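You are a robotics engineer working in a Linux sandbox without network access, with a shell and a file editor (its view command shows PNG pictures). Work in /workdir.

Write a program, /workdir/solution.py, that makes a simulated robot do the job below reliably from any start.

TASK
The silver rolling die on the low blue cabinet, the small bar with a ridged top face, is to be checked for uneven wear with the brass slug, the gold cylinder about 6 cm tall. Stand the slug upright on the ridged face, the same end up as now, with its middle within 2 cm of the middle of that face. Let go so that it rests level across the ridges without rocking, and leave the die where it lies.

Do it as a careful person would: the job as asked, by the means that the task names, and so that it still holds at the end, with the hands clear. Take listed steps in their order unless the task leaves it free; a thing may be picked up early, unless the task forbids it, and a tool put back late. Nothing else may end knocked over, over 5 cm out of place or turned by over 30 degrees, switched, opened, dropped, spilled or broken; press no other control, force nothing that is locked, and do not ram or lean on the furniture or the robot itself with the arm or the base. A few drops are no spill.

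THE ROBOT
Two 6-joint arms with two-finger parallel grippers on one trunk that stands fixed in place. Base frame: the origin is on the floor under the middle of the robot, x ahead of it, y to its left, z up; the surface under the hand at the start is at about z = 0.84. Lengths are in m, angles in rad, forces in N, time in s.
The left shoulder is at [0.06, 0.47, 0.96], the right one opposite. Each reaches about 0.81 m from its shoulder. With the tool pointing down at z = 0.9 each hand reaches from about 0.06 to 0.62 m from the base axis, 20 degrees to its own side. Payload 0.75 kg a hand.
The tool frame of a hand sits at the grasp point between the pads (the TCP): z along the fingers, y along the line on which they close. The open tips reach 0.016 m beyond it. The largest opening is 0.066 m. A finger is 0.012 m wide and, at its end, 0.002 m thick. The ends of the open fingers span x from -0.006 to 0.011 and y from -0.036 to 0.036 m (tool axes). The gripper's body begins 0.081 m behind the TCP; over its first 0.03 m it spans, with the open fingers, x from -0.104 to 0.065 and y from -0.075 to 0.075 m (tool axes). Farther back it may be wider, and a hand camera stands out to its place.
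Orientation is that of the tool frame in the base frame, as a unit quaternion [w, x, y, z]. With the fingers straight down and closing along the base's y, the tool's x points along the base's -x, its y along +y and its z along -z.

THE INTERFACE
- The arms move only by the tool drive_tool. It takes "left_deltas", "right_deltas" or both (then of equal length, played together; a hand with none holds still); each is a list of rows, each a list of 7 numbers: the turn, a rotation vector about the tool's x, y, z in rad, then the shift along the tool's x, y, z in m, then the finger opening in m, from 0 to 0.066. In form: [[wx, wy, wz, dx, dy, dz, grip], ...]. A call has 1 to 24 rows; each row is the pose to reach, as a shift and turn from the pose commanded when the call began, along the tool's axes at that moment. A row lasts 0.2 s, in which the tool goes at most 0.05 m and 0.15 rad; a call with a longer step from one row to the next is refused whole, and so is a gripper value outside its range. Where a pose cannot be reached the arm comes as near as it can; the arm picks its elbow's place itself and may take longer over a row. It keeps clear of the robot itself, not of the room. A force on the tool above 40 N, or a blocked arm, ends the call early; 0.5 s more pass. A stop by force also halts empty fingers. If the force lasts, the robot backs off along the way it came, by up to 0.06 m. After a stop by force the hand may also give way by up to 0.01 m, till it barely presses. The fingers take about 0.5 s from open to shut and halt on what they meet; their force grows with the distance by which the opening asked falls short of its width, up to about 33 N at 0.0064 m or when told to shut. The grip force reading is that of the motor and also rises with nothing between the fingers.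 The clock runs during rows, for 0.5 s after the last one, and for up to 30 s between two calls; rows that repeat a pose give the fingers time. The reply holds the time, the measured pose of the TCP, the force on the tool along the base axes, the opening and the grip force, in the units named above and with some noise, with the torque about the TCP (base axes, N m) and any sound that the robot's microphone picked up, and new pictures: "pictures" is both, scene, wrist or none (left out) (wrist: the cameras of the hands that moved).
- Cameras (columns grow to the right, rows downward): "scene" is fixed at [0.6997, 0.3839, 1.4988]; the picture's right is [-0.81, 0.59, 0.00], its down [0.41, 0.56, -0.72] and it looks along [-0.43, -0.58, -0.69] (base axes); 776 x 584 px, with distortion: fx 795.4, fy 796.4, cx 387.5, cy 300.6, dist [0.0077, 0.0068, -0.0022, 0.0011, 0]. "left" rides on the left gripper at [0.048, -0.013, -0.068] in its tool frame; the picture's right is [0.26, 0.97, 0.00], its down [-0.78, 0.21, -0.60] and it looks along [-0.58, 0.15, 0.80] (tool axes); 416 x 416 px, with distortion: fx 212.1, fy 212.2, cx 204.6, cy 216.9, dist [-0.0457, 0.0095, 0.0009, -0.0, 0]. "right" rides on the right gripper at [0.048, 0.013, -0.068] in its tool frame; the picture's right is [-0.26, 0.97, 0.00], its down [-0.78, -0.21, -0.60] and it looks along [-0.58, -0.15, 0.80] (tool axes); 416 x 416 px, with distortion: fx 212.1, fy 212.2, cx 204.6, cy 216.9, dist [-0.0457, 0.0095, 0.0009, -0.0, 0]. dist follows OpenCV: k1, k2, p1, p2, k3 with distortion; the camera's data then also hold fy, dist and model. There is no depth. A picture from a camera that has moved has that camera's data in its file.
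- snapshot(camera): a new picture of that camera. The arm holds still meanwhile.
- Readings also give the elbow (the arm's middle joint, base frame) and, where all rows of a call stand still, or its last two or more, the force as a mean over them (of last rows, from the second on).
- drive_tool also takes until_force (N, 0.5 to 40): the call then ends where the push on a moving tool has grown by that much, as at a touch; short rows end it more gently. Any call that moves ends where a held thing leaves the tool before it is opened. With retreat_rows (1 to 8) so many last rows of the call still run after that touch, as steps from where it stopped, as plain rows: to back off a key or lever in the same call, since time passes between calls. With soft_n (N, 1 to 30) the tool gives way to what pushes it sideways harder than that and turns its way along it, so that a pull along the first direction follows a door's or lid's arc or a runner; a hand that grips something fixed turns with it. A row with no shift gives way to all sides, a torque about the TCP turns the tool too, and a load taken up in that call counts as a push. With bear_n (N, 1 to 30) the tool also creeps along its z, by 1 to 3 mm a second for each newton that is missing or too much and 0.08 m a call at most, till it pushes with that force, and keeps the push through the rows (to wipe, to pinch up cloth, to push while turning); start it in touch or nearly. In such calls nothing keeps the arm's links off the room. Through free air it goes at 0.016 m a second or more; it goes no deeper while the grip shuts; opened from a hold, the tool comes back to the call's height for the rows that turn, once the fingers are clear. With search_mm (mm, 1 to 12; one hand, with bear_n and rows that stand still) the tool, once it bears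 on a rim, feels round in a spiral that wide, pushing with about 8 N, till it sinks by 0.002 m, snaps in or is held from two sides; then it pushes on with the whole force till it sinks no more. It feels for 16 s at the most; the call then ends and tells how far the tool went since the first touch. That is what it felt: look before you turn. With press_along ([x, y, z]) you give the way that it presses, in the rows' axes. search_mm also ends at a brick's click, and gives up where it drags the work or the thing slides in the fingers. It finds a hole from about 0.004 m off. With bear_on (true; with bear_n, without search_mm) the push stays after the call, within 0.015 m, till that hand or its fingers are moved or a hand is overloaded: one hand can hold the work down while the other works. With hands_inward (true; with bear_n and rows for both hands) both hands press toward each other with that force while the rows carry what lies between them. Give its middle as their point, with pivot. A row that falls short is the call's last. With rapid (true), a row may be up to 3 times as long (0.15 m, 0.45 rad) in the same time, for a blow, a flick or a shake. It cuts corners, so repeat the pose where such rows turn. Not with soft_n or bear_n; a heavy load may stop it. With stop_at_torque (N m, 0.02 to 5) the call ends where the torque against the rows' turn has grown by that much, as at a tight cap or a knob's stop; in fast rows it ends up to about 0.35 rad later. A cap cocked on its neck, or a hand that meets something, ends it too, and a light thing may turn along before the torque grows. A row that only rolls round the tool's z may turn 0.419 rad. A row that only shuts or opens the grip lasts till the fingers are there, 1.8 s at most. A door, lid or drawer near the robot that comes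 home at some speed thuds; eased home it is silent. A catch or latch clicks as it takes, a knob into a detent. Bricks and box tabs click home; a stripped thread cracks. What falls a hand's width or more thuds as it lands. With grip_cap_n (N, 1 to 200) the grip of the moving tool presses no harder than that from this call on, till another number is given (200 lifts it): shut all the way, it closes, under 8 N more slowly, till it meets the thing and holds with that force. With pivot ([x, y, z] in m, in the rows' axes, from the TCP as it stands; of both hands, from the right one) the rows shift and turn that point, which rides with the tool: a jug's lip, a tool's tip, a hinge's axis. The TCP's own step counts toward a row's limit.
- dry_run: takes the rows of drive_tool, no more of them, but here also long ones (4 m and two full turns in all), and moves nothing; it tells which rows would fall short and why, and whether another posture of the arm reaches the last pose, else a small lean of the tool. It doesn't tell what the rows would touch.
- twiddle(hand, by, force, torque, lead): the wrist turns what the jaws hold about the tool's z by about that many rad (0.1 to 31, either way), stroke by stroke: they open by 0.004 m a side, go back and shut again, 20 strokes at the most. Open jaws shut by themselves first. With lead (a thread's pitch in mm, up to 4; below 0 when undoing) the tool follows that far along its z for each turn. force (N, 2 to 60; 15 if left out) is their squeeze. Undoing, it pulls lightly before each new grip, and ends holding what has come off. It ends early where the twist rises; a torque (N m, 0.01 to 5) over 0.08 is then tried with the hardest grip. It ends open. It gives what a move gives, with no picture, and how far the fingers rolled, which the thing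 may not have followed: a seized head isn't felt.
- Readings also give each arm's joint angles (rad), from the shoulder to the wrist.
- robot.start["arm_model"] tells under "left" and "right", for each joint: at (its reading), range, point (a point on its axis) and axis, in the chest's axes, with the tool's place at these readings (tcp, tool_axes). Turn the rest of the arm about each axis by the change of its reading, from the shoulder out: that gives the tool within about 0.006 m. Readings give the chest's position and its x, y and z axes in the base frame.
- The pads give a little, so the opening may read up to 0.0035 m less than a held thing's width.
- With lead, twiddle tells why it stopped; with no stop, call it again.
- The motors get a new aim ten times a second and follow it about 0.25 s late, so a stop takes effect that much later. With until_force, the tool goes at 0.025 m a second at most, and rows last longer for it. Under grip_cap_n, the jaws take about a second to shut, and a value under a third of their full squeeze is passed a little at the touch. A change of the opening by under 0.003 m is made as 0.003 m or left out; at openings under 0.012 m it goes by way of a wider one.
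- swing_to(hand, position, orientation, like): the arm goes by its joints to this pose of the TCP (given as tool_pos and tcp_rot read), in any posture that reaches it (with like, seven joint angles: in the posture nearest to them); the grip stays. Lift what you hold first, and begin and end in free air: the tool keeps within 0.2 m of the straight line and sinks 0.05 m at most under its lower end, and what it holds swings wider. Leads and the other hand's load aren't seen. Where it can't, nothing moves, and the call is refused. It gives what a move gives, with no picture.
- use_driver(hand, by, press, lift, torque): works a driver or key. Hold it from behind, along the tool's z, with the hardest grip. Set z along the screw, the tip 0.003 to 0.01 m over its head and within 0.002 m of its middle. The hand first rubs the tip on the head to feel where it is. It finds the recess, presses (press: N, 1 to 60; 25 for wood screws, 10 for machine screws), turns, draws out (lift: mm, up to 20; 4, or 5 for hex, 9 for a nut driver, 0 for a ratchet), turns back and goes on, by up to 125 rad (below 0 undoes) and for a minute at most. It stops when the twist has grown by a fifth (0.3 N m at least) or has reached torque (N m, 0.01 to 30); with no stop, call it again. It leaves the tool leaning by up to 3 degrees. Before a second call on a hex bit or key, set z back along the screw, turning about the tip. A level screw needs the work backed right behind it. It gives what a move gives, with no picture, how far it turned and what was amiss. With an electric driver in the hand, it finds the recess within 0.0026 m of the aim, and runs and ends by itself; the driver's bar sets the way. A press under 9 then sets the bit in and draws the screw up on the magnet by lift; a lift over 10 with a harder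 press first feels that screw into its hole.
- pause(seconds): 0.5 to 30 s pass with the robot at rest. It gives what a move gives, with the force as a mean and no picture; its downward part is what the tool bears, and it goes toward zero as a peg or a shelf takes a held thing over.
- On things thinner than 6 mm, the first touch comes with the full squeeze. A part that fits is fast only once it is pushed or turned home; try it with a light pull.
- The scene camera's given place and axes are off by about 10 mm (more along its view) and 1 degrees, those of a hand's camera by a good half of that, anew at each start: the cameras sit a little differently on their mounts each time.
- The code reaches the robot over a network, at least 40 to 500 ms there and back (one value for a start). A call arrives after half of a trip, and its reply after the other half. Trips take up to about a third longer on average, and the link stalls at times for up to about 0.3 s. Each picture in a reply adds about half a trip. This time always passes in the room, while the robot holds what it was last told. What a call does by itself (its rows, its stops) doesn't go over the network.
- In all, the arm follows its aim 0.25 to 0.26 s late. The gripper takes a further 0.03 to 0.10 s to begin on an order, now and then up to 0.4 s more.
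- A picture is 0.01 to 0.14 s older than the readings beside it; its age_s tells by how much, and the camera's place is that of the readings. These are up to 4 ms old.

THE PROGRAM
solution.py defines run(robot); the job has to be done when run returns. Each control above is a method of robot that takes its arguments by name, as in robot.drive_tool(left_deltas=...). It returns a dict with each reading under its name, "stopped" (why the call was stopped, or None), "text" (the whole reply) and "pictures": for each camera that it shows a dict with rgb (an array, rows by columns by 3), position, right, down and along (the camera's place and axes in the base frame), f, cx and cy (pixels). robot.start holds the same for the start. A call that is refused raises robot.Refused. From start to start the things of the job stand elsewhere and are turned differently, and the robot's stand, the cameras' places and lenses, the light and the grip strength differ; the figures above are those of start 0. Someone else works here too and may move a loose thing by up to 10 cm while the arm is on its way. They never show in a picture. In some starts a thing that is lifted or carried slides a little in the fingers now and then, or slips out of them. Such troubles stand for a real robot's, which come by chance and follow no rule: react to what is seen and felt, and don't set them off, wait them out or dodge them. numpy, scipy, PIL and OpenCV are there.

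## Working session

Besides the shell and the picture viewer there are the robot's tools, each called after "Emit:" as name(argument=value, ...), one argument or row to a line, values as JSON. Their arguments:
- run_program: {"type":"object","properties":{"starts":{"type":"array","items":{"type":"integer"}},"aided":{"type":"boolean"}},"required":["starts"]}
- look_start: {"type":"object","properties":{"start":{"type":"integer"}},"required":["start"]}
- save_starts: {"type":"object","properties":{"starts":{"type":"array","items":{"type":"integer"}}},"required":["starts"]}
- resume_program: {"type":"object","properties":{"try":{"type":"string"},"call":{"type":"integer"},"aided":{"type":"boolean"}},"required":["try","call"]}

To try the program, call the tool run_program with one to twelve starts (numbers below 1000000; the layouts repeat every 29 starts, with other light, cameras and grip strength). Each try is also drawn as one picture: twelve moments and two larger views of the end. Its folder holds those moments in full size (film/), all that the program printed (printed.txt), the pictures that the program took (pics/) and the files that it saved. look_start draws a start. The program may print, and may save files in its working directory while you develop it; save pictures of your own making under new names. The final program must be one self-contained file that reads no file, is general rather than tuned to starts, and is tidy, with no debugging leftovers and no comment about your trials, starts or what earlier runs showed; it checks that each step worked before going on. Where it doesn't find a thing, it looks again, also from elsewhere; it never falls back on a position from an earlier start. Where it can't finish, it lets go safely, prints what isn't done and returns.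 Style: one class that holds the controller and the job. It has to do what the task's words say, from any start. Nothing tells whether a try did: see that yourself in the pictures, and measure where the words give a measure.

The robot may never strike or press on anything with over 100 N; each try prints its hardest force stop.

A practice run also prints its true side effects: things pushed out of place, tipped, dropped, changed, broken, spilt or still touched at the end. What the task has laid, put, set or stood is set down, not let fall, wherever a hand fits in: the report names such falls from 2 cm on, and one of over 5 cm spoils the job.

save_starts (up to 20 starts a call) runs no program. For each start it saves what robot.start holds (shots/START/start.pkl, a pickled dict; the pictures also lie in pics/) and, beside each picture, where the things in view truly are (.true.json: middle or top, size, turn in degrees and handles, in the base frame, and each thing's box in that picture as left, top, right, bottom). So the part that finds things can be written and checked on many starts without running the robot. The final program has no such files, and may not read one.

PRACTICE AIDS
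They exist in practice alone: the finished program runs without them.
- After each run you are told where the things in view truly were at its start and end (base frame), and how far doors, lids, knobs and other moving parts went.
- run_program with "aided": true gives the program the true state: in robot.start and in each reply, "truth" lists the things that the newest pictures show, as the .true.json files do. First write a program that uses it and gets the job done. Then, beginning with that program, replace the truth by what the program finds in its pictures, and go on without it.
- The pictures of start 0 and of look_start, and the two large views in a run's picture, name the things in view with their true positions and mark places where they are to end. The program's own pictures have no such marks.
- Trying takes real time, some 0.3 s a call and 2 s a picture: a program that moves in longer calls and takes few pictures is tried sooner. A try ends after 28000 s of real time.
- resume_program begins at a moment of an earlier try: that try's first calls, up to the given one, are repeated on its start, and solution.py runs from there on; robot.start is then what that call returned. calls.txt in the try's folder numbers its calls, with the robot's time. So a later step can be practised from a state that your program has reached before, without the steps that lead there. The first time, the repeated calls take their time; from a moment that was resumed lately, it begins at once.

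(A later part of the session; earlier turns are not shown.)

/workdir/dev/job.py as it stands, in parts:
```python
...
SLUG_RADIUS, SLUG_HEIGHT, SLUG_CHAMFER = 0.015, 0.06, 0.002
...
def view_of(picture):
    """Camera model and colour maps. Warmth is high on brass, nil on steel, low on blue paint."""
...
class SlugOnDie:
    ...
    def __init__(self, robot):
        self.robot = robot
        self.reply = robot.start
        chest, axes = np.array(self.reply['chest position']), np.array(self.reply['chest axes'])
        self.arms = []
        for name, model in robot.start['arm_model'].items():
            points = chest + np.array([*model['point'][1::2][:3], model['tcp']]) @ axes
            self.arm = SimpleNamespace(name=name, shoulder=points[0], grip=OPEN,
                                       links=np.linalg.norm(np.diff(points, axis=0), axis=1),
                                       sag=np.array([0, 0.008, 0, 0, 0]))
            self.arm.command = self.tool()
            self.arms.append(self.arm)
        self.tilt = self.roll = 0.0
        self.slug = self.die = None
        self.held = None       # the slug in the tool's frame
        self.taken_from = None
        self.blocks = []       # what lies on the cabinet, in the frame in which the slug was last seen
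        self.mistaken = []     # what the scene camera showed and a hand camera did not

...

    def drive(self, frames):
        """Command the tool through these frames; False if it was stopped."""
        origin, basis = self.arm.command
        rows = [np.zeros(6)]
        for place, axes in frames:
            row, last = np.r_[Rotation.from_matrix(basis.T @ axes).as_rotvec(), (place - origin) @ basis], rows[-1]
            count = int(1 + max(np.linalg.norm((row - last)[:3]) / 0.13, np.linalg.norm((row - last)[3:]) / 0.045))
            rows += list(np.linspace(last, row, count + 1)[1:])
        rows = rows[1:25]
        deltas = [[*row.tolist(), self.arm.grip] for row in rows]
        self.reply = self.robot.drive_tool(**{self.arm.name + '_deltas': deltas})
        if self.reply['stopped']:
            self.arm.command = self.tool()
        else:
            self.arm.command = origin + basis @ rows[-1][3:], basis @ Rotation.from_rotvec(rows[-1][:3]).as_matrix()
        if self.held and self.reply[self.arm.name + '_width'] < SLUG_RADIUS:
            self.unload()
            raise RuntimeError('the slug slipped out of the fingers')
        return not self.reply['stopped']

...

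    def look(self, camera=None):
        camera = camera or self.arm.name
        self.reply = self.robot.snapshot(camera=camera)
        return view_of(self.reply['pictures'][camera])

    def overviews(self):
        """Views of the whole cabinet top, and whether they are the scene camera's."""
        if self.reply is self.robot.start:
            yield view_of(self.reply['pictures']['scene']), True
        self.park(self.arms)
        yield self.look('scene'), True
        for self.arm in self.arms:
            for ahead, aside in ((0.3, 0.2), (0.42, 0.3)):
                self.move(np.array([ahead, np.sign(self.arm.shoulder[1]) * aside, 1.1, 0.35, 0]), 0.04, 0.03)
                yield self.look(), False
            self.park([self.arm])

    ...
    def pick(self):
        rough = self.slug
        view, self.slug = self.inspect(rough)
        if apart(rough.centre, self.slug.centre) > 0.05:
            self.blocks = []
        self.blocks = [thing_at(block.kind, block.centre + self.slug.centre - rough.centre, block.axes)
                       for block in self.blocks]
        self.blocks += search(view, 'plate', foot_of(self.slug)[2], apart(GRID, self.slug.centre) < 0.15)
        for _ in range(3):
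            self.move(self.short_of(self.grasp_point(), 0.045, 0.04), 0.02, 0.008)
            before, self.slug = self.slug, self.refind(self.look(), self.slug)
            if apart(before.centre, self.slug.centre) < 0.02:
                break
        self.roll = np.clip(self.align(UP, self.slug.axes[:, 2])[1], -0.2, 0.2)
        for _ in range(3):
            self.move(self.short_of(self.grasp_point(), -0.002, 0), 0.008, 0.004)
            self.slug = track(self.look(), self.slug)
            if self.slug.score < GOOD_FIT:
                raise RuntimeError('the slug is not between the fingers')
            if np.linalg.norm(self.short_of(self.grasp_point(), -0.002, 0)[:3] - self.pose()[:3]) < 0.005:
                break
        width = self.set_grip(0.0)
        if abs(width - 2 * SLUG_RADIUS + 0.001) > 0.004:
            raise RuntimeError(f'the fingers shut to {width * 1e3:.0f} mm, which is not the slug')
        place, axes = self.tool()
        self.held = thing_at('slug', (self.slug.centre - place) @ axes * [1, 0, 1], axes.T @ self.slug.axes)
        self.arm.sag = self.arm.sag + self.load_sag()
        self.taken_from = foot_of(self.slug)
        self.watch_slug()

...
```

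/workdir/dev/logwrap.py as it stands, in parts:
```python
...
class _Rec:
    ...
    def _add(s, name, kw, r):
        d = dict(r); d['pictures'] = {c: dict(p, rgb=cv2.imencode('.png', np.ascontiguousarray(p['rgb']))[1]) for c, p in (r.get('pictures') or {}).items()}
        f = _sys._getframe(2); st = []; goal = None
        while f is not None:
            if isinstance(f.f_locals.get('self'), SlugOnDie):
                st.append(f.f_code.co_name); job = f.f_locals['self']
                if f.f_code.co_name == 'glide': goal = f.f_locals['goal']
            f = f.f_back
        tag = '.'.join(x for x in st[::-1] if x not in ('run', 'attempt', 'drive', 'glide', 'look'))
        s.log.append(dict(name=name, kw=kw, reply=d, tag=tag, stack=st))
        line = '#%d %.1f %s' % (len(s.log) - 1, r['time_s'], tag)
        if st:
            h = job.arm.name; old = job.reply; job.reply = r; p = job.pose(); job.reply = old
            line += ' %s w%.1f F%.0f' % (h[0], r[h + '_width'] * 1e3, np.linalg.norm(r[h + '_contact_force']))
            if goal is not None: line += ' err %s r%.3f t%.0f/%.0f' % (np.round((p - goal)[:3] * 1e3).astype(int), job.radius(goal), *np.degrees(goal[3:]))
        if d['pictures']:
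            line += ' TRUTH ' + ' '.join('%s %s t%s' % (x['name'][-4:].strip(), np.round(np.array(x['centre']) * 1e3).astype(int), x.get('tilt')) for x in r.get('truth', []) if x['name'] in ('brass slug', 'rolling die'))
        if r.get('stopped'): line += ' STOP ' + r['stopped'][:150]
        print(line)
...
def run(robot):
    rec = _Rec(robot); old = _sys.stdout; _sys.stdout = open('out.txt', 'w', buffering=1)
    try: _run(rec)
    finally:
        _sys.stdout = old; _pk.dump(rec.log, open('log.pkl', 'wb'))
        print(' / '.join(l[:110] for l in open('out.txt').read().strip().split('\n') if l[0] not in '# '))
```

Emit:
run_program(
  starts=[14,3,17,20],
  aided=true,
)

```text
start 14: the program crashed; ended at 4 s after 2 calls; force stops 0; side effects: none; picture: runs/010_start14/film.png
truly, at the start (base frame, m): brass slug middle [0.42, -0.208, 0.87], turned -150.0 degrees; rolling die middle [0.332, -0.19, 0.851], turned 80.0 degrees; M10 screw blank middle [0.385, -0.477, 0.868], turned -90.0 degrees; steel plate middle [0.413, -0.31, 0.847], turned -86.0 degrees; M10 screw blank middle [0.385, -0.533, 0.868], turned -90.0 degrees; M10 screw blank middle [0.46, -0.477, 0.868], turned -90.0 degrees; parts bin middle [0.46, -0.505, 0.877], turned -90.0 degrees; M10 screw blank middle [0.46, -0.533, 0.868], turned -90.0 degrees; M10 screw blank middle [0.535, -0.477, 0.868], turned -90.0 degrees; M10 screw blank middle [0.535, -0.533, 0.868], turned -90.0 degrees; steel plate middle [0.574, -0.309, 0.847], turned -84.0 degrees
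truly, at the end (base frame, m): brass slug middle [0.42, -0.208, 0.87], turned -150.0 degrees; rolling die middle [0.332, -0.19, 0.851], turned 80.0 degrees; steel plate middle [0.413, -0.31, 0.847], turned -86.0 degrees; M10 screw blank middle [0.385, -0.477, 0.868], turned -90.0 degrees; M10 screw blank middle [0.46, -0.477, 0.868], turned -90.0 degrees; M10 screw blank middle [0.385, -0.533, 0.868], turned -90.0 degrees; parts bin middle [0.46, -0.505, 0.877], turned -90.0 degrees; steel plate middle [0.574, -0.309, 0.847], turned -84.0 degrees; M10 screw blank middle [0.46, -0.533, 0.868], turned -90.0 degrees; M10 screw blank middle [0.535, -0.477, 0.868], turned -90.0 degrees; roller cabinet dies drawer middle [0.468, -0.352, 0.69], slid to 0.0 (shut 0.0, open 0.36); M10 screw blank middle [0.535, -0.533, 0.868], turned -90.0 degrees
truly, parts that move: roller cabinet dies drawer slides from 0 (shut) to 360 (open) mm: 0 at the start, 0 to 0 on the way, 0 at the end
#0 0.0  TRUTH slug [ 420 -208  870] t0 die [ 332 -190  851] t0
saw slug [ 432 -224  870] lean [0. 0.] yaw 8 score 0.91 
Traceback (most recent call last):
  File "solution.py", line 706, in run
    try: _run(rec)
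         ~~~~^^^^^
  File "solution.py", line 662, in run
    SlugOnDie(robot).run()
    ~~~~~~~~~~~~~~~~~~~~^^
  File "solution.py", line 653, in run
    if self.attempt():
       ~~~~~~~~~~~~^^
  File "solution.py", line 625, in attempt
    self.die = self.inspect(self.die)[1]
               ~~~~~~~~~~~~^^^^^^^^^^
  File "solution.py", line 440, in inspect
    view = self.look()
  File "solution.py", line 389, in look
    self.reply = self.robot.snapshot(camera=camera)
                 ~~~~~~~~~~~~~~~~~~~^^^^^^^^^^^^^^^
  File "solution.py", line 692, in call
    r = getattr(s._r, name)(**kw); s._add(name, kw, r); return r
                                   ~~~~~~^^^^^^^^^^^^^
  File "solution.py", line 681, in _add
    line = '#%d %.1f %s' % (len(s.log) - 1, r['time_s'], tag)
                                            ~^^^^^^^^^^
KeyError: 'time_s'

start 3: the program crashed; ended at 8 s after 3 calls; force stops 0; side effects: none; picture: runs/010_start3/film.png
truly, at the start (base frame, m): brass slug middle [0.634, -0.057, 0.87], turned 7.0 degrees; rolling die middle [0.602, 0.056, 0.851], turned 42.0 degrees; steel plate middle [0.549, -0.175, 0.847], turned -86.0 degrees; M10 screw blank middle [0.385, -0.377, 0.868], turned -90.0 degrees; M10 screw blank middle [0.46, -0.377, 0.868], turned -90.0 degrees; parts bin middle [0.46, -0.405, 0.877], turned -90.0 degrees; M10 screw blank middle [0.385, -0.433, 0.868], turned -90.0 degrees; M10 screw blank middle [0.535, -0.377, 0.868], turned -90.0 degrees; M10 screw blank middle [0.46, -0.433, 0.868], turned -90.0 degrees; roller cabinet dies drawer middle [0.468, -0.252, 0.69], slid to 0.0 (shut 0.0, open 0.36); M10 screw blank middle [0.535, -0.433, 0.868], turned -90.0 degrees; steel plate middle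 [0.71, -0.173, 0.847], turned -84.0 degrees
truly, at the end (base frame, m): brass slug middle [0.634, -0.057, 0.87], turned 7.0 degrees; rolling die middle [0.602, 0.056, 0.851], turned 42.0 degrees; steel plate middle [0.549, -0.175, 0.847], turned -86.0 degrees; steel plate middle [0.71, -0.173, 0.847], turned -84.0 degrees; M10 screw blank middle [0.535, -0.377, 0.868], turned -90.0 degrees; parts bin middle [0.46, -0.405, 0.877], turned -90.0 degrees; M10 screw blank middle [0.535, -0.433, 0.868], turned -90.0 degrees; roller cabinet dies drawer middle [0.468, -0.252, 0.69], slid to 0.0 (shut 0.0, open 0.36)
truly, parts that move: roller cabinet dies drawer slides from 0 (shut) to 360 (open) mm: 0 at the start, 0 to 0 on the way, 0 at the end
#0 0.0  TRUTH slug [634 -57 870] t0 die [602  56 851] t0
saw slug [636 -70 870] lean [ 0. -0.] yaw -28 score 0.96 
Traceback (most recent call last):
  File "solution.py", line 706, in run
    try: _run(rec)
         ~~~~^^^^^
  File "solution.py", line 662, in run
    SlugOnDie(robot).run()
    ~~~~~~~~~~~~~~~~~~~~^^
  File "solution.py", line 653, in run
    if self.attempt():
       ~~~~~~~~~~~~^^
  File "solution.py", line 621, in attempt
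    self.pick()
    ~~~~~~~~~^^
  File "solution.py", line 504, in pick
    view, self.slug = self.inspect(rough)
                      ~~~~~~~~~~~~^^^^^^^
  File "solution.py", line 440, in inspect
    view = self.look()
  File "solution.py", line 389, in look
    self.reply = self.robot.snapshot(camera=camera)
                 ~~~~~~~~~~~~~~~~~~~^^^^^^^^^^^^^^^
  File "solution.py", line 692, in call
    r = getattr(s._r, name)(**kw); s._add(name, kw, r); return r
                                   ~~~~~~^^^^^^^^^^^^^
  File "solution.py", line 681, in _add
    line = '#%d %.1f %s' % (len(s.log) - 1, r['time_s'], tag)
                                            ~^^^^^^^^^^
KeyError: 'time_s'

start 17: the program crashed; ended at 7 s after 3 calls; force stops 0; side effects: none; picture: runs/010_start17/film.png
truly, at the start (base frame, m): brass slug middle [0.387, -0.076, 0.87], turned -158.0 degrees; rolling die middle [0.391, 0.027, 0.851], turned -105.0 degrees; steel plate middle [0.363, -0.269, 0.847], turned -86.0 degrees; steel plate middle [0.524, -0.267, 0.847], turned -84.0 degrees; M10 screw blank middle [0.335, -0.427, 0.868], turned -90.0 degrees; M10 screw blank middle [0.41, -0.427, 0.868], turned -90.0 degrees; parts bin middle [0.41, -0.455, 0.877], turned -90.0 degrees; M10 screw blank middle [0.335, -0.483, 0.868], turned -90.0 degrees; M10 screw blank middle [0.41, -0.483, 0.868], turned -90.0 degrees
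truly, at the end (base frame, m): brass slug middle [0.387, -0.076, 0.87], turned -158.0 degrees; rolling die middle [0.391, 0.027, 0.851], turned -105.0 degrees; M10 screw blank middle [0.335, -0.483, 0.868], turned -90.0 degrees; M10 screw blank middle [0.335, -0.427, 0.868], turned -90.0 degrees; parts bin middle [0.41, -0.455, 0.877], turned -90.0 degrees; M10 screw blank middle [0.41, -0.483, 0.868], turned -90.0 degrees; M10 screw blank middle [0.41, -0.427, 0.868], turned -90.0 degrees; M10 screw blank middle [0.485, -0.483, 0.868], turned -90.0 degrees; M10 screw blank middle [0.485, -0.427, 0.868], turned -90.0 degrees; steel plate middle [0.363, -0.269, 0.847], turned -86.0 degrees; steel plate middle [0.524, -0.267, 0.847], turned -84.0 degrees
#0 0.0  TRUTH slug [387 -76 870] t0 die [391  27 851] t0
saw slug [374 -72 870] lean [0. 0.] yaw 25 score 0.97 
Traceback (most recent call last):
  File "solution.py", line 706, in run
    try: _run(rec)
         ~~~~^^^^^
  File "solution.py", line 662, in run
    SlugOnDie(robot).run()
    ~~~~~~~~~~~~~~~~~~~~^^
  File "solution.py", line 653, in run
    if self.attempt():
       ~~~~~~~~~~~~^^
  File "solution.py", line 625, in attempt
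    self.die = self.inspect(self.die)[1]
               ~~~~~~~~~~~~^^^^^^^^^^
  File "solution.py", line 440, in inspect
    view = self.look()
  File "solution.py", line 389, in look
    self.reply = self.robot.snapshot(camera=camera)
                 ~~~~~~~~~~~~~~~~~~~^^^^^^^^^^^^^^^
  File "solution.py", line 692, in call
    r = getattr(s._r, name)(**kw); s._add(name, kw, r); return r
                                   ~~~~~~^^^^^^^^^^^^^
  File "solution.py", line 681, in _add
    line = '#%d %.1f %s' % (len(s.log) - 1, r['time_s'], tag)
                                            ~^^^^^^^^^^
KeyError: 'time_s'

start 20: the program crashed; ended at 8 s after 3 calls; force stops 0; side effects: none; picture: runs/010_start20/film.png
truly, at the start (base frame, m): brass slug middle [0.535, 0.117, 0.87], turned -14.0 degrees; rolling die middle [0.413, -0.065, 0.851], turned 154.0 degrees; steel plate middle [0.39, -0.175, 0.847], turned -86.0 degrees; steel plate middle [0.551, -0.173, 0.847], turned -84.0 degrees; M10 screw blank middle [0.435, -0.377, 0.868], turned -90.0 degrees; M10 screw blank middle [0.51, -0.377, 0.868], turned -90.0 degrees; M10 screw blank middle [0.435, -0.433, 0.868], turned -90.0 degrees; parts bin middle [0.51, -0.405, 0.877], turned -90.0 degrees; M10 screw blank middle [0.51, -0.433, 0.868], turned -90.0 degrees; roller cabinet dies drawer middle [0.518, -0.252, 0.69], slid to 0.0 (shut 0.0, open 0.36)
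truly, at the end (base frame, m): brass slug middle [0.535, 0.117, 0.87], turned -14.0 degrees; rolling die middle [0.413, -0.065, 0.851], turned 154.0 degrees; steel plate middle [0.39, -0.175, 0.847], turned -86.0 degrees; M10 screw blank middle [0.435, -0.433, 0.868], turned -90.0 degrees; M10 screw blank middle [0.435, -0.377, 0.868], turned -90.0 degrees; steel plate middle [0.551, -0.173, 0.847], turned -84.0 degrees; M10 screw blank middle [0.51, -0.433, 0.868], turned -90.0 degrees; parts bin middle [0.51, -0.405, 0.877], turned -90.0 degrees; M10 screw blank middle [0.51, -0.377, 0.868], turned -90.0 degrees; M10 screw blank middle [0.585, -0.433, 0.868], turned -90.0 degrees; M10 screw blank middle [0.585, -0.377, 0.868], turned -90.0 degrees; roller cabinet dies drawer middle [0.518, -0.252, 0.69], slid to 0.0 (shut 0.0, open 0.36)
truly, parts that move: roller cabinet dies drawer slides from 0 (shut) to 360 (open) mm: 0 at the start, 0 to 0 on the way, 0 at the end
#0 0.0  TRUTH slug [535 117 870] t0 die [413 -65 851] t0
saw slug [539 111 870] lean [ 0. -0.] yaw -9 score 0.98 
Traceback (most recent call last):
  File "solution.py", line 706, in run
    try: _run(rec)
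         ~~~~^^^^^
  File "solution.py", line 662, in run
    SlugOnDie(robot).run()
    ~~~~~~~~~~~~~~~~~~~~^^
  File "solution.py", line 653, in run
    if self.attempt():
       ~~~~~~~~~~~~^^
  File "solution.py", line 625, in attempt
    self.die = self.inspect(self.die)[1]
               ~~~~~~~~~~~~^^^^^^^^^^
  File "solution.py", line 440, in inspect
    view = self.look()
  File "solution.py", line 389, in look
    self.reply = self.robot.snapshot(camera=camera)
                 ~~~~~~~~~~~~~~~~~~~^^^^^^^^^^^^^^^
  File "solution.py", line 692, in call
    r = getattr(s._r, name)(**kw); s._add(name, kw, r); return r
                                   ~~~~~~^^^^^^^^^^^^^
  File "solution.py", line 681, in _add
    line = '#%d %.1f %s' % (len(s.log) - 1, r['time_s'], tag)
                                            ~^^^^^^^^^^
KeyError: 'time_s'
```

```bash
cd /workdir; python - <<'E'
s=open('dev/job.py').read()
s=s.replace("def drive(self, frames):","def drive(self, frames, pictures='none'):").replace("self.robot.drive_tool(**{self.arm.name + '_deltas': deltas})","self.robot.drive_tool(pictures=pictures, **{self.arm.name + '_deltas': deltas})")
s=s.replace("""    def look(self, camera=None):
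        camera = camera or self.arm.name
        self.reply = self.robot.snapshot(camera=camera)
        return view_of(self.reply['pictures'][camera])
""","""    def look(self, camera='wrist'):
        self.drive([self.arm.command], camera)
        return view_of(self.reply['pictures'][self.arm.name if camera == 'wrist' else camera])
""")
s=s.replace("        if self.reply is self.robot.start:\n","        if self.reply is self.start:\n").replace("        self.reply = robot.start\n","        self.reply = self.start = robot.start\n").replace("in robot.start['arm_model']","in self.start['arm_model']")
open('dev/job.py','w').write(s)
E
cat dev/job.py dev/logwrap.py > solution.py
```

```text
(no output)
```

Emit:
run_program(
  starts=[14,3],
  aided=true,
)

```text
start 14: the program ran to its end; ended at 41 s after 23 calls; force stops 0; side effects: none; picture: runs/011_start14/film.png
truly, at the start (base frame, m): brass slug middle [0.42, -0.208, 0.87], turned -150.0 degrees; rolling die middle [0.332, -0.19, 0.851], turned 80.0 degrees; M10 screw blank middle [0.385, -0.477, 0.868], turned -90.0 degrees; steel plate middle [0.413, -0.31, 0.847], turned -86.0 degrees; M10 screw blank middle [0.385, -0.533, 0.868], turned -90.0 degrees; M10 screw blank middle [0.46, -0.477, 0.868], turned -90.0 degrees; parts bin middle [0.46, -0.505, 0.877], turned -90.0 degrees; M10 screw blank middle [0.46, -0.533, 0.868], turned -90.0 degrees; M10 screw blank middle [0.535, -0.477, 0.868], turned -90.0 degrees; M10 screw blank middle [0.535, -0.533, 0.868], turned -90.0 degrees; steel plate middle [0.574, -0.309, 0.847], turned -84.0 degrees
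truly, at the end (base frame, m): brass slug middle [0.33, -0.193, 0.892], turned -139.0 degrees; rolling die middle [0.332, -0.19, 0.851], turned 79.0 degrees; steel plate middle [0.413, -0.31, 0.847], turned -86.0 degrees; M10 screw blank middle [0.385, -0.477, 0.868], turned -90.0 degrees; M10 screw blank middle [0.46, -0.477, 0.868], turned -90.0 degrees; M10 screw blank middle [0.385, -0.533, 0.868], turned -90.0 degrees; parts bin middle [0.46, -0.505, 0.877], turned -90.0 degrees; steel plate middle [0.574, -0.309, 0.847], turned -84.0 degrees; M10 screw blank middle [0.46, -0.533, 0.868], turned -90.0 degrees; M10 screw blank middle [0.535, -0.477, 0.868], turned -90.0 degrees; roller cabinet dies drawer middle [0.468, -0.352, 0.69], slid to 0.0 (shut 0.0, open 0.36); M10 screw blank middle [0.535, -0.533, 0.868], turned -90.0 degrees
truly, parts that move: roller cabinet dies drawer slides from 0 (shut) to 360 (open) mm: 0 at the start, 0 to 0 on the way, 0 at the end
#0 0.0  TRUTH slug [ 420 -208  870] t0 die [ 332 -190  851] t0
saw slug [ 432 -224  870] lean [0. 0.] yaw 8 score 0.91  / Done: the slug stands on the die, 2 mm from the middle of its face.

start 3: the program ran to its end; ended at 75 s after 49 calls; force stops 0; side effects: none; picture: runs/011_start3/film.png
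truly, at the start (base frame, m): brass slug middle [0.634, -0.057, 0.87], turned 7.0 degrees; rolling die middle [0.602, 0.056, 0.851], turned 42.0 degrees; steel plate middle [0.549, -0.175, 0.847], turned -86.0 degrees; M10 screw blank middle [0.385, -0.377, 0.868], turned -90.0 degrees; M10 screw blank middle [0.46, -0.377, 0.868], turned -90.0 degrees; parts bin middle [0.46, -0.405, 0.877], turned -90.0 degrees; M10 screw blank middle [0.385, -0.433, 0.868], turned -90.0 degrees; M10 screw blank middle [0.535, -0.377, 0.868], turned -90.0 degrees; M10 screw blank middle [0.46, -0.433, 0.868], turned -90.0 degrees; roller cabinet dies drawer middle [0.468, -0.252, 0.69], slid to 0.0 (shut 0.0, open 0.36); M10 screw blank middle [0.535, -0.433, 0.868], turned -90.0 degrees; steel plate middle [0.71, -0.173, 0.847], turned -84.0 degrees
truly, at the end (base frame, m): brass slug middle [0.603, 0.056, 0.892], turned 29.0 degrees; rolling die middle [0.602, 0.056, 0.851], turned 42.0 degrees; M10 screw blank middle [0.385, -0.433, 0.868], turned -90.0 degrees; M10 screw blank middle [0.385, -0.377, 0.868], turned -90.0 degrees; M10 screw blank middle [0.46, -0.433, 0.868], turned -90.0 degrees; parts bin middle [0.46, -0.405, 0.877], turned -90.0 degrees; M10 screw blank middle [0.46, -0.377, 0.868], turned -90.0 degrees; M10 screw blank middle [0.535, -0.433, 0.868], turned -90.0 degrees; M10 screw blank middle [0.535, -0.377, 0.868], turned -90.0 degrees; steel plate middle [0.549, -0.175, 0.847], turned -86.0 degrees; steel plate middle [0.71, -0.173, 0.847], turned -84.0 degrees
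truly, parts that move: roller cabinet dies drawer slides from 0 (shut) to 360 (open) mm: 0 at the start, 0 to 0 on the way, 0 at the end; roller cabinet keys drawer slides from 0 (shut) to 360 (open) mm: 0 at the start, 0 to 0 on the way, 0 at the end
#0 0.0  TRUTH slug [634 -57 870] t0 die [602  56 851] t0
saw slug [636 -70 870] lean [ 0. -0.] yaw -28 score 0.96  / Done: the slug stands on the die, 3 mm from the middle of its face.
```

```bash
cd /workdir; cat runs/011_start14/out.txt runs/011_start3/out.txt | sed 's/TRUTH//'
```

```text
     saw slug [ 432 -224  870] lean [0. 0.] yaw 8 score 0.91 
     saw die [ 345 -205  851] lean [0. 0.] yaw 78 score 0.99 
#1 3.5 inspect.move r w65.9 F11 err [-1 -1  2] r0.280 t35/0
#2 4.6 inspect r w65.9 F12  slug [ 420 -208  870] t0 die [ 332 -190  851] t0
     saw die [ 343 -193  850] lean [-0.9  0.1] yaw 79 score 0.99 
#3 6.7 pick.inspect.move r w65.9 F11 err [1 0 1] r0.336 t35/0
#4 7.8 pick.inspect r w65.9 F11  slug [ 420 -208  870] t0 die [ 332 -190  851] t0
     saw slug [ 436 -207  865] lean [1.8 1.5] yaw 46 score 1.00 
#5 10.3 pick.move r w65.9 F13 err [-1  1 -1] r0.415 t35/0
#6 11.3 pick r w65.9 F12  slug [ 420 -208  870] t0 die [ 332 -190  851] t0
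     saw slug [ 429 -204  871] lean [1.4 1.3] yaw 8 score 1.00 
#7 13.8 pick.move r w65.9 F12 err [ 0  0 -1] r0.457 t35/-0
#8 14.9 pick r w65.9 F12  slug [ 420 -208  870] t0 die [ 332 -190  851] t0
#9 17.1 pick.set_grip r w25.6 F7
#10 18.2 pick.g.watch_slug r w25.6 F8  slug [ 423 -212  870] t0 die [ 332 -190  851] t0
     saw slug [ 429 -209  873] lean [-1.8 -0.6] yaw 31 score 0.98 [10.4 -5.2  2. ]
#11 20.0 lift.move r w25.6 F14 err [-2 -2 -2] r0.459 t35/-0
#12 21.1 lift.g.watch_slug r w25.6 F14  slug [ 418 -208  909] t1 die [ 332 -190  851] t0
     saw slug [ 424 -206  912] lean [-2.1 -0.4] yaw 30 score 0.99 [10.  -4.9  1.8]
#13 23.7 centre_over_die.move r w25.5 F16 err [0 0 3] r0.377 t35/-0
#14 24.7 centre_over_die.g.watch_slug r w25.5 F17  slug [ 318 -215  912] t3 die [ 332 -190  851] t0
     saw slug [ 324 -212  914] lean [-4.8  0.6] yaw 53 score 0.94 [11.3 -5.2  3.1]
     saw die [ 337 -189  853] lean [-1.1  0.4] yaw 80 score 0.85 
#15 26.6 centre_over_die.move r w25.6 F13 err [ 0  0 -1] r0.401 t35/-0
#16 27.7 centre_over_die.g.watch_slug r w25.5 F11  slug [ 329 -192  900] t3 die [ 332 -190  851] t0
     saw slug [ 335 -189  902] lean [-5.   0.5] yaw -12 score 0.93 [11.7 -5.2  3.6]
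     saw die [ 337 -189  854] lean [-0.9  0.3] yaw 79 score 0.82 
#17 29.7 set_down.move r w25.5 F5 err [0 2 0] r0.400 t35/-0
#18 31.8 set_down r w25.5 F17 err [4 2 9] r0.400 t35/-0
#19 32.8 set_down r w25.5 F5
#20 35.3 set_down.let_go.set_grip r w65.5 F4
#21 37.8 set_down.let_go.move r w65.5 F13 err [ 2 -1 -1] r0.354 t37/-0
#22 39.4 set_down.let_go.move r w65.5 F9 err [-1  0  1] r0.294 t37/-0
#23 40.5 check r w65.5 F9  slug [ 330 -193  892] t0 die [ 332 -190  851] t0
     saw slug [ 343 -195  891] lean [0.5 2. ] yaw 2 score 1.00 
     saw die [ 342 -195  851] lean [-0.9  0.2] yaw 79 score 0.92 
Done: the slug stands on the die, 2 mm from the middle of its face.
     saw slug [636 -70 870] lean [ 0. -0.] yaw -28 score 0.96 
     saw die [605  44 851] lean [0. 0.] yaw 42 score 0.99 
#1 4.0 choose_arm.park.move l w66.0 F5 err [-4  0 -2] r0.250 t0/0
#2 7.6 pick.inspect.move r w66.0 F7 err [-1  1 -1] r0.591 t52/0
#3 8.4 pick.inspect r w66.0 F8  slug [634 -57 870] t0 die [602  56 851] t0
     saw slug [628 -59 859] lean [-0.2  3.4] yaw -17 score 1.00 
#4 10.5 pick.move r w66.0 F21 err [ 1  0 -2] r0.657 t52/0
#5 11.3 pick r w66.0 F20  slug [634 -57 870] t0 die [602  56 851] t0
     saw slug [628 -56 865] lean [-1.8  2.1] yaw 52 score 0.99 
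#6 13.6 pick.move r w66.0 F26 err [-2  1 -1] r0.705 t52/-4
#7 14.4 pick r w66.0 F23  slug [634 -57 870] t0 die [602  56 851] t0
#8 15.2 pick.move r w66.0 F9 err [-2  1 -3] r0.704 t52/-4
#9 16.0 pick r w66.0 F9  slug [634 -57 870] t0 die [602  56 851] t0
#10 17.9 pick.set_grip r w29.0 F16
#11 18.6 pick.g.watch_slug r w29.0 F14  slug [634 -56 871] t1 die [602  56 851] t0
     saw slug [627 -56 870] lean [-1.2  3.3] yaw 69 score 0.94 [7.7 0.5 3. ]
#12 21.1 lift.draw_in r w29.0 F28 err [ 0 -1  2] r0.663 t52/-4
#13 21.9 lift.draw_in.g.watch_slug r w29.0 F27  slug [601 -82 873] t1 die [602  56 851] t0
     saw slug [593 -81 872] lean [-1.7  2.7] yaw 90 score 0.94 [7.7 0.7 3. ]
#14 23.4 lift.move r w29.0 F14 err [ 0 -1  1] r0.662 t52/-4
#15 24.1 lift.g.watch_slug r w29.0 F13  slug [601 -82 912] t1 die [602  56 851] t0
     saw slug [594 -82 911] lean [-1.6  3.2] yaw 118 score 0.95 [7.7 0.1 3.3]
#16 26.8 put_on_table.move r w29.0 F26 err [ 2 -1  3] r0.641 t52/-4
#17 28.8 put_on_table.set_down.move r w29.0 F6 err [-1  0 -2] r0.641 t52/-4
#18 30.3 put_on_table.set_down r w29.0 F15 err [ 0  3 10] r0.641 t52/-4
#19 31.1 put_on_table.set_down r w29.0 F13
#20 32.7 put_on_table.set_down.let_go.set_grip r w66.0 F2
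#21 34.9 put_on_table.set_down.let_go.move r w66.0 F19 err [1 2 2] r0.593 t53/-4
#22 36.2 put_on_table.set_down.let_go.move r w66.0 F17 err [0 0 2] r0.533 t53/-4
#23 39.8 g.survey.overviews.park.move r w66.0 F14 err [-1 -2 -2] r0.250 t0/0
#24 40.6 g.survey.overviews r w66.0 F15  slug [498   6 870] t0 die [602  56 851] t0
     saw slug [501  -6 870] lean [ 0. -0.] yaw -42 score 0.98 
     saw die [605  44 851] lean [0. 0.] yaw 42 score 0.99 
#25 44.9 inspect.move l w66.0 F14 err [-3  1 -6] r0.582 t48/0
#26 45.6 inspect l w66.0 F15  slug [498   6 870] t0 die [602  56 851] t0
     saw die [597  59 845] lean [-0.7 -0.8] yaw 38 score 1.00 
#27 47.3 pick.inspect.move l w66.0 F17 err [ 2 -1 -2] r0.539 t48/0
#28 48.1 pick.inspect l w66.0 F15  slug [498   6 870] t0 die [602  56 851] t0
     saw slug [503   3 857] lean [ 0.8 -3. ] yaw -104 score 1.00 
#29 50.2 pick.move l w66.0 F14 err [ 0 -1  1] r0.598 t48/0
#30 51.0 pick l w66.0 F14  slug [498   6 870] t0 die [602  56 851] t0
     saw slug [496   5 866] lean [-1.4 -1.7] yaw 140 score 1.00 
#31 53.1 pick.move l w66.0 F16 err [-1  2 -3] r0.640 t48/3
#32 53.9 pick l w66.0 F17  slug [498   6 870] t0 die [602  56 851] t0
#33 54.8 pick.move l w66.0 F9 err [ 1 -1 -2] r0.639 t48/3
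#34 55.5 pick l w66.0 F8  slug [498   6 870] t0 die [602  56 851] t0
#35 57.2 pick.set_grip l w29.0 F15
#36 57.9 pick.g.watch_slug l w29.0 F13  slug [499   7 870] t1 die [602  56 851] t0
     saw slug [495   6 870] lean [-2.  -1.6] yaw -160 score 0.89 [10.1  1.4  2.8]
#37 59.4 lift.move l w29.0 F14 err [0 1 4] r0.640 t48/3
#38 60.2 lift.g.watch_slug l w29.0 F14  slug [498   6 914] t1 die [602  56 851] t0
     saw slug [496   6 914] lean [-0.5 -1.8] yaw -160 score 0.93 [9.3 1.9 3.9]
#39 62.3 centre_over_die.move l w29.0 F22 err [ 0  1 -1] r0.655 t48/3
#40 63.0 centre_over_die.g.watch_slug l w29.0 F22  slug [580  75 908] t1 die [602  56 851] t0
     saw slug [576  74 908] lean [-0.1 -0.9] yaw 160 score 0.92 [10.4  1.7  2.8]
     saw die [598  56 848] lean [-1.8 -0.9] yaw 39 score 0.87 
#41 64.9 centre_over_die.move l w29.0 F25 err [ 1 -2 -2] r0.684 t48/3
#42 65.6 centre_over_die.g.watch_slug l w29.0 F25  slug [601  54 897] t1 die [602  56 851] t0
     saw slug [599  52 897] lean [ 0.7 -2.2] yaw -151 score 0.91 [10.2  1.7  3.4]
     saw die [599  57 849] lean [-1.4 -1.3] yaw 39 score 0.88 
#43 66.9 set_down.move l w29.0 F28 err [ 0  0 -2] r0.684 t48/3
#44 68.5 set_down l w29.0 F8 err [ 1 -1 11] r0.684 t48/3
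#45 69.2 set_down l w29.0 F11
#46 70.8 set_down.let_go.set_grip l w66.0 F4
#47 73.0 set_down.let_go.move l w66.0 F21 err [-1  0  1] r0.636 t49/3
#48 74.3 set_down.let_go.move l w66.0 F17 err [ 1 -1  5] r0.576 t49/3
#49 75.1 check l w66.0 F16  slug [603  56 892] t0 die [602  56 851] t0
     saw slug [605  54 880] lean [ 0.8 -3.2] yaw -72 score 1.00 
     saw die [596  61 845] lean [-0.5 -0.3] yaw 38 score 0.93 
Done: the slug stands on the die, 3 mm from the middle of its face.
```

```bash
cd /workdir; python - <<'E'
s=open('dev/job.py').read()
s=s.replace("if abs(width - 2 * SLUG_RADIUS + 0.001) > 0.004:","if not -0.008 < width - 2 * SLUG_RADIUS < 0.004:")
open('dev/job.py','w').write(s)
s=open('dev/logwrap.py').read()
s=s.replace("rec = _Rec(robot); old = _sys.stdout; _sys.stdout = open('out.txt', 'w', buffering=1)","old = _sys.stdout; _sys.stdout = open('out.txt', 'w', buffering=1); rec = _Rec(robot)").replace(" TRUTH "," ").replace("if x not in ('run',","if x not in ('g', 'run',")
open('dev/logwrap.py','w').write(s)
E
cat dev/job.py dev/logwrap.py > solution.py
```

```text
(no output)
```

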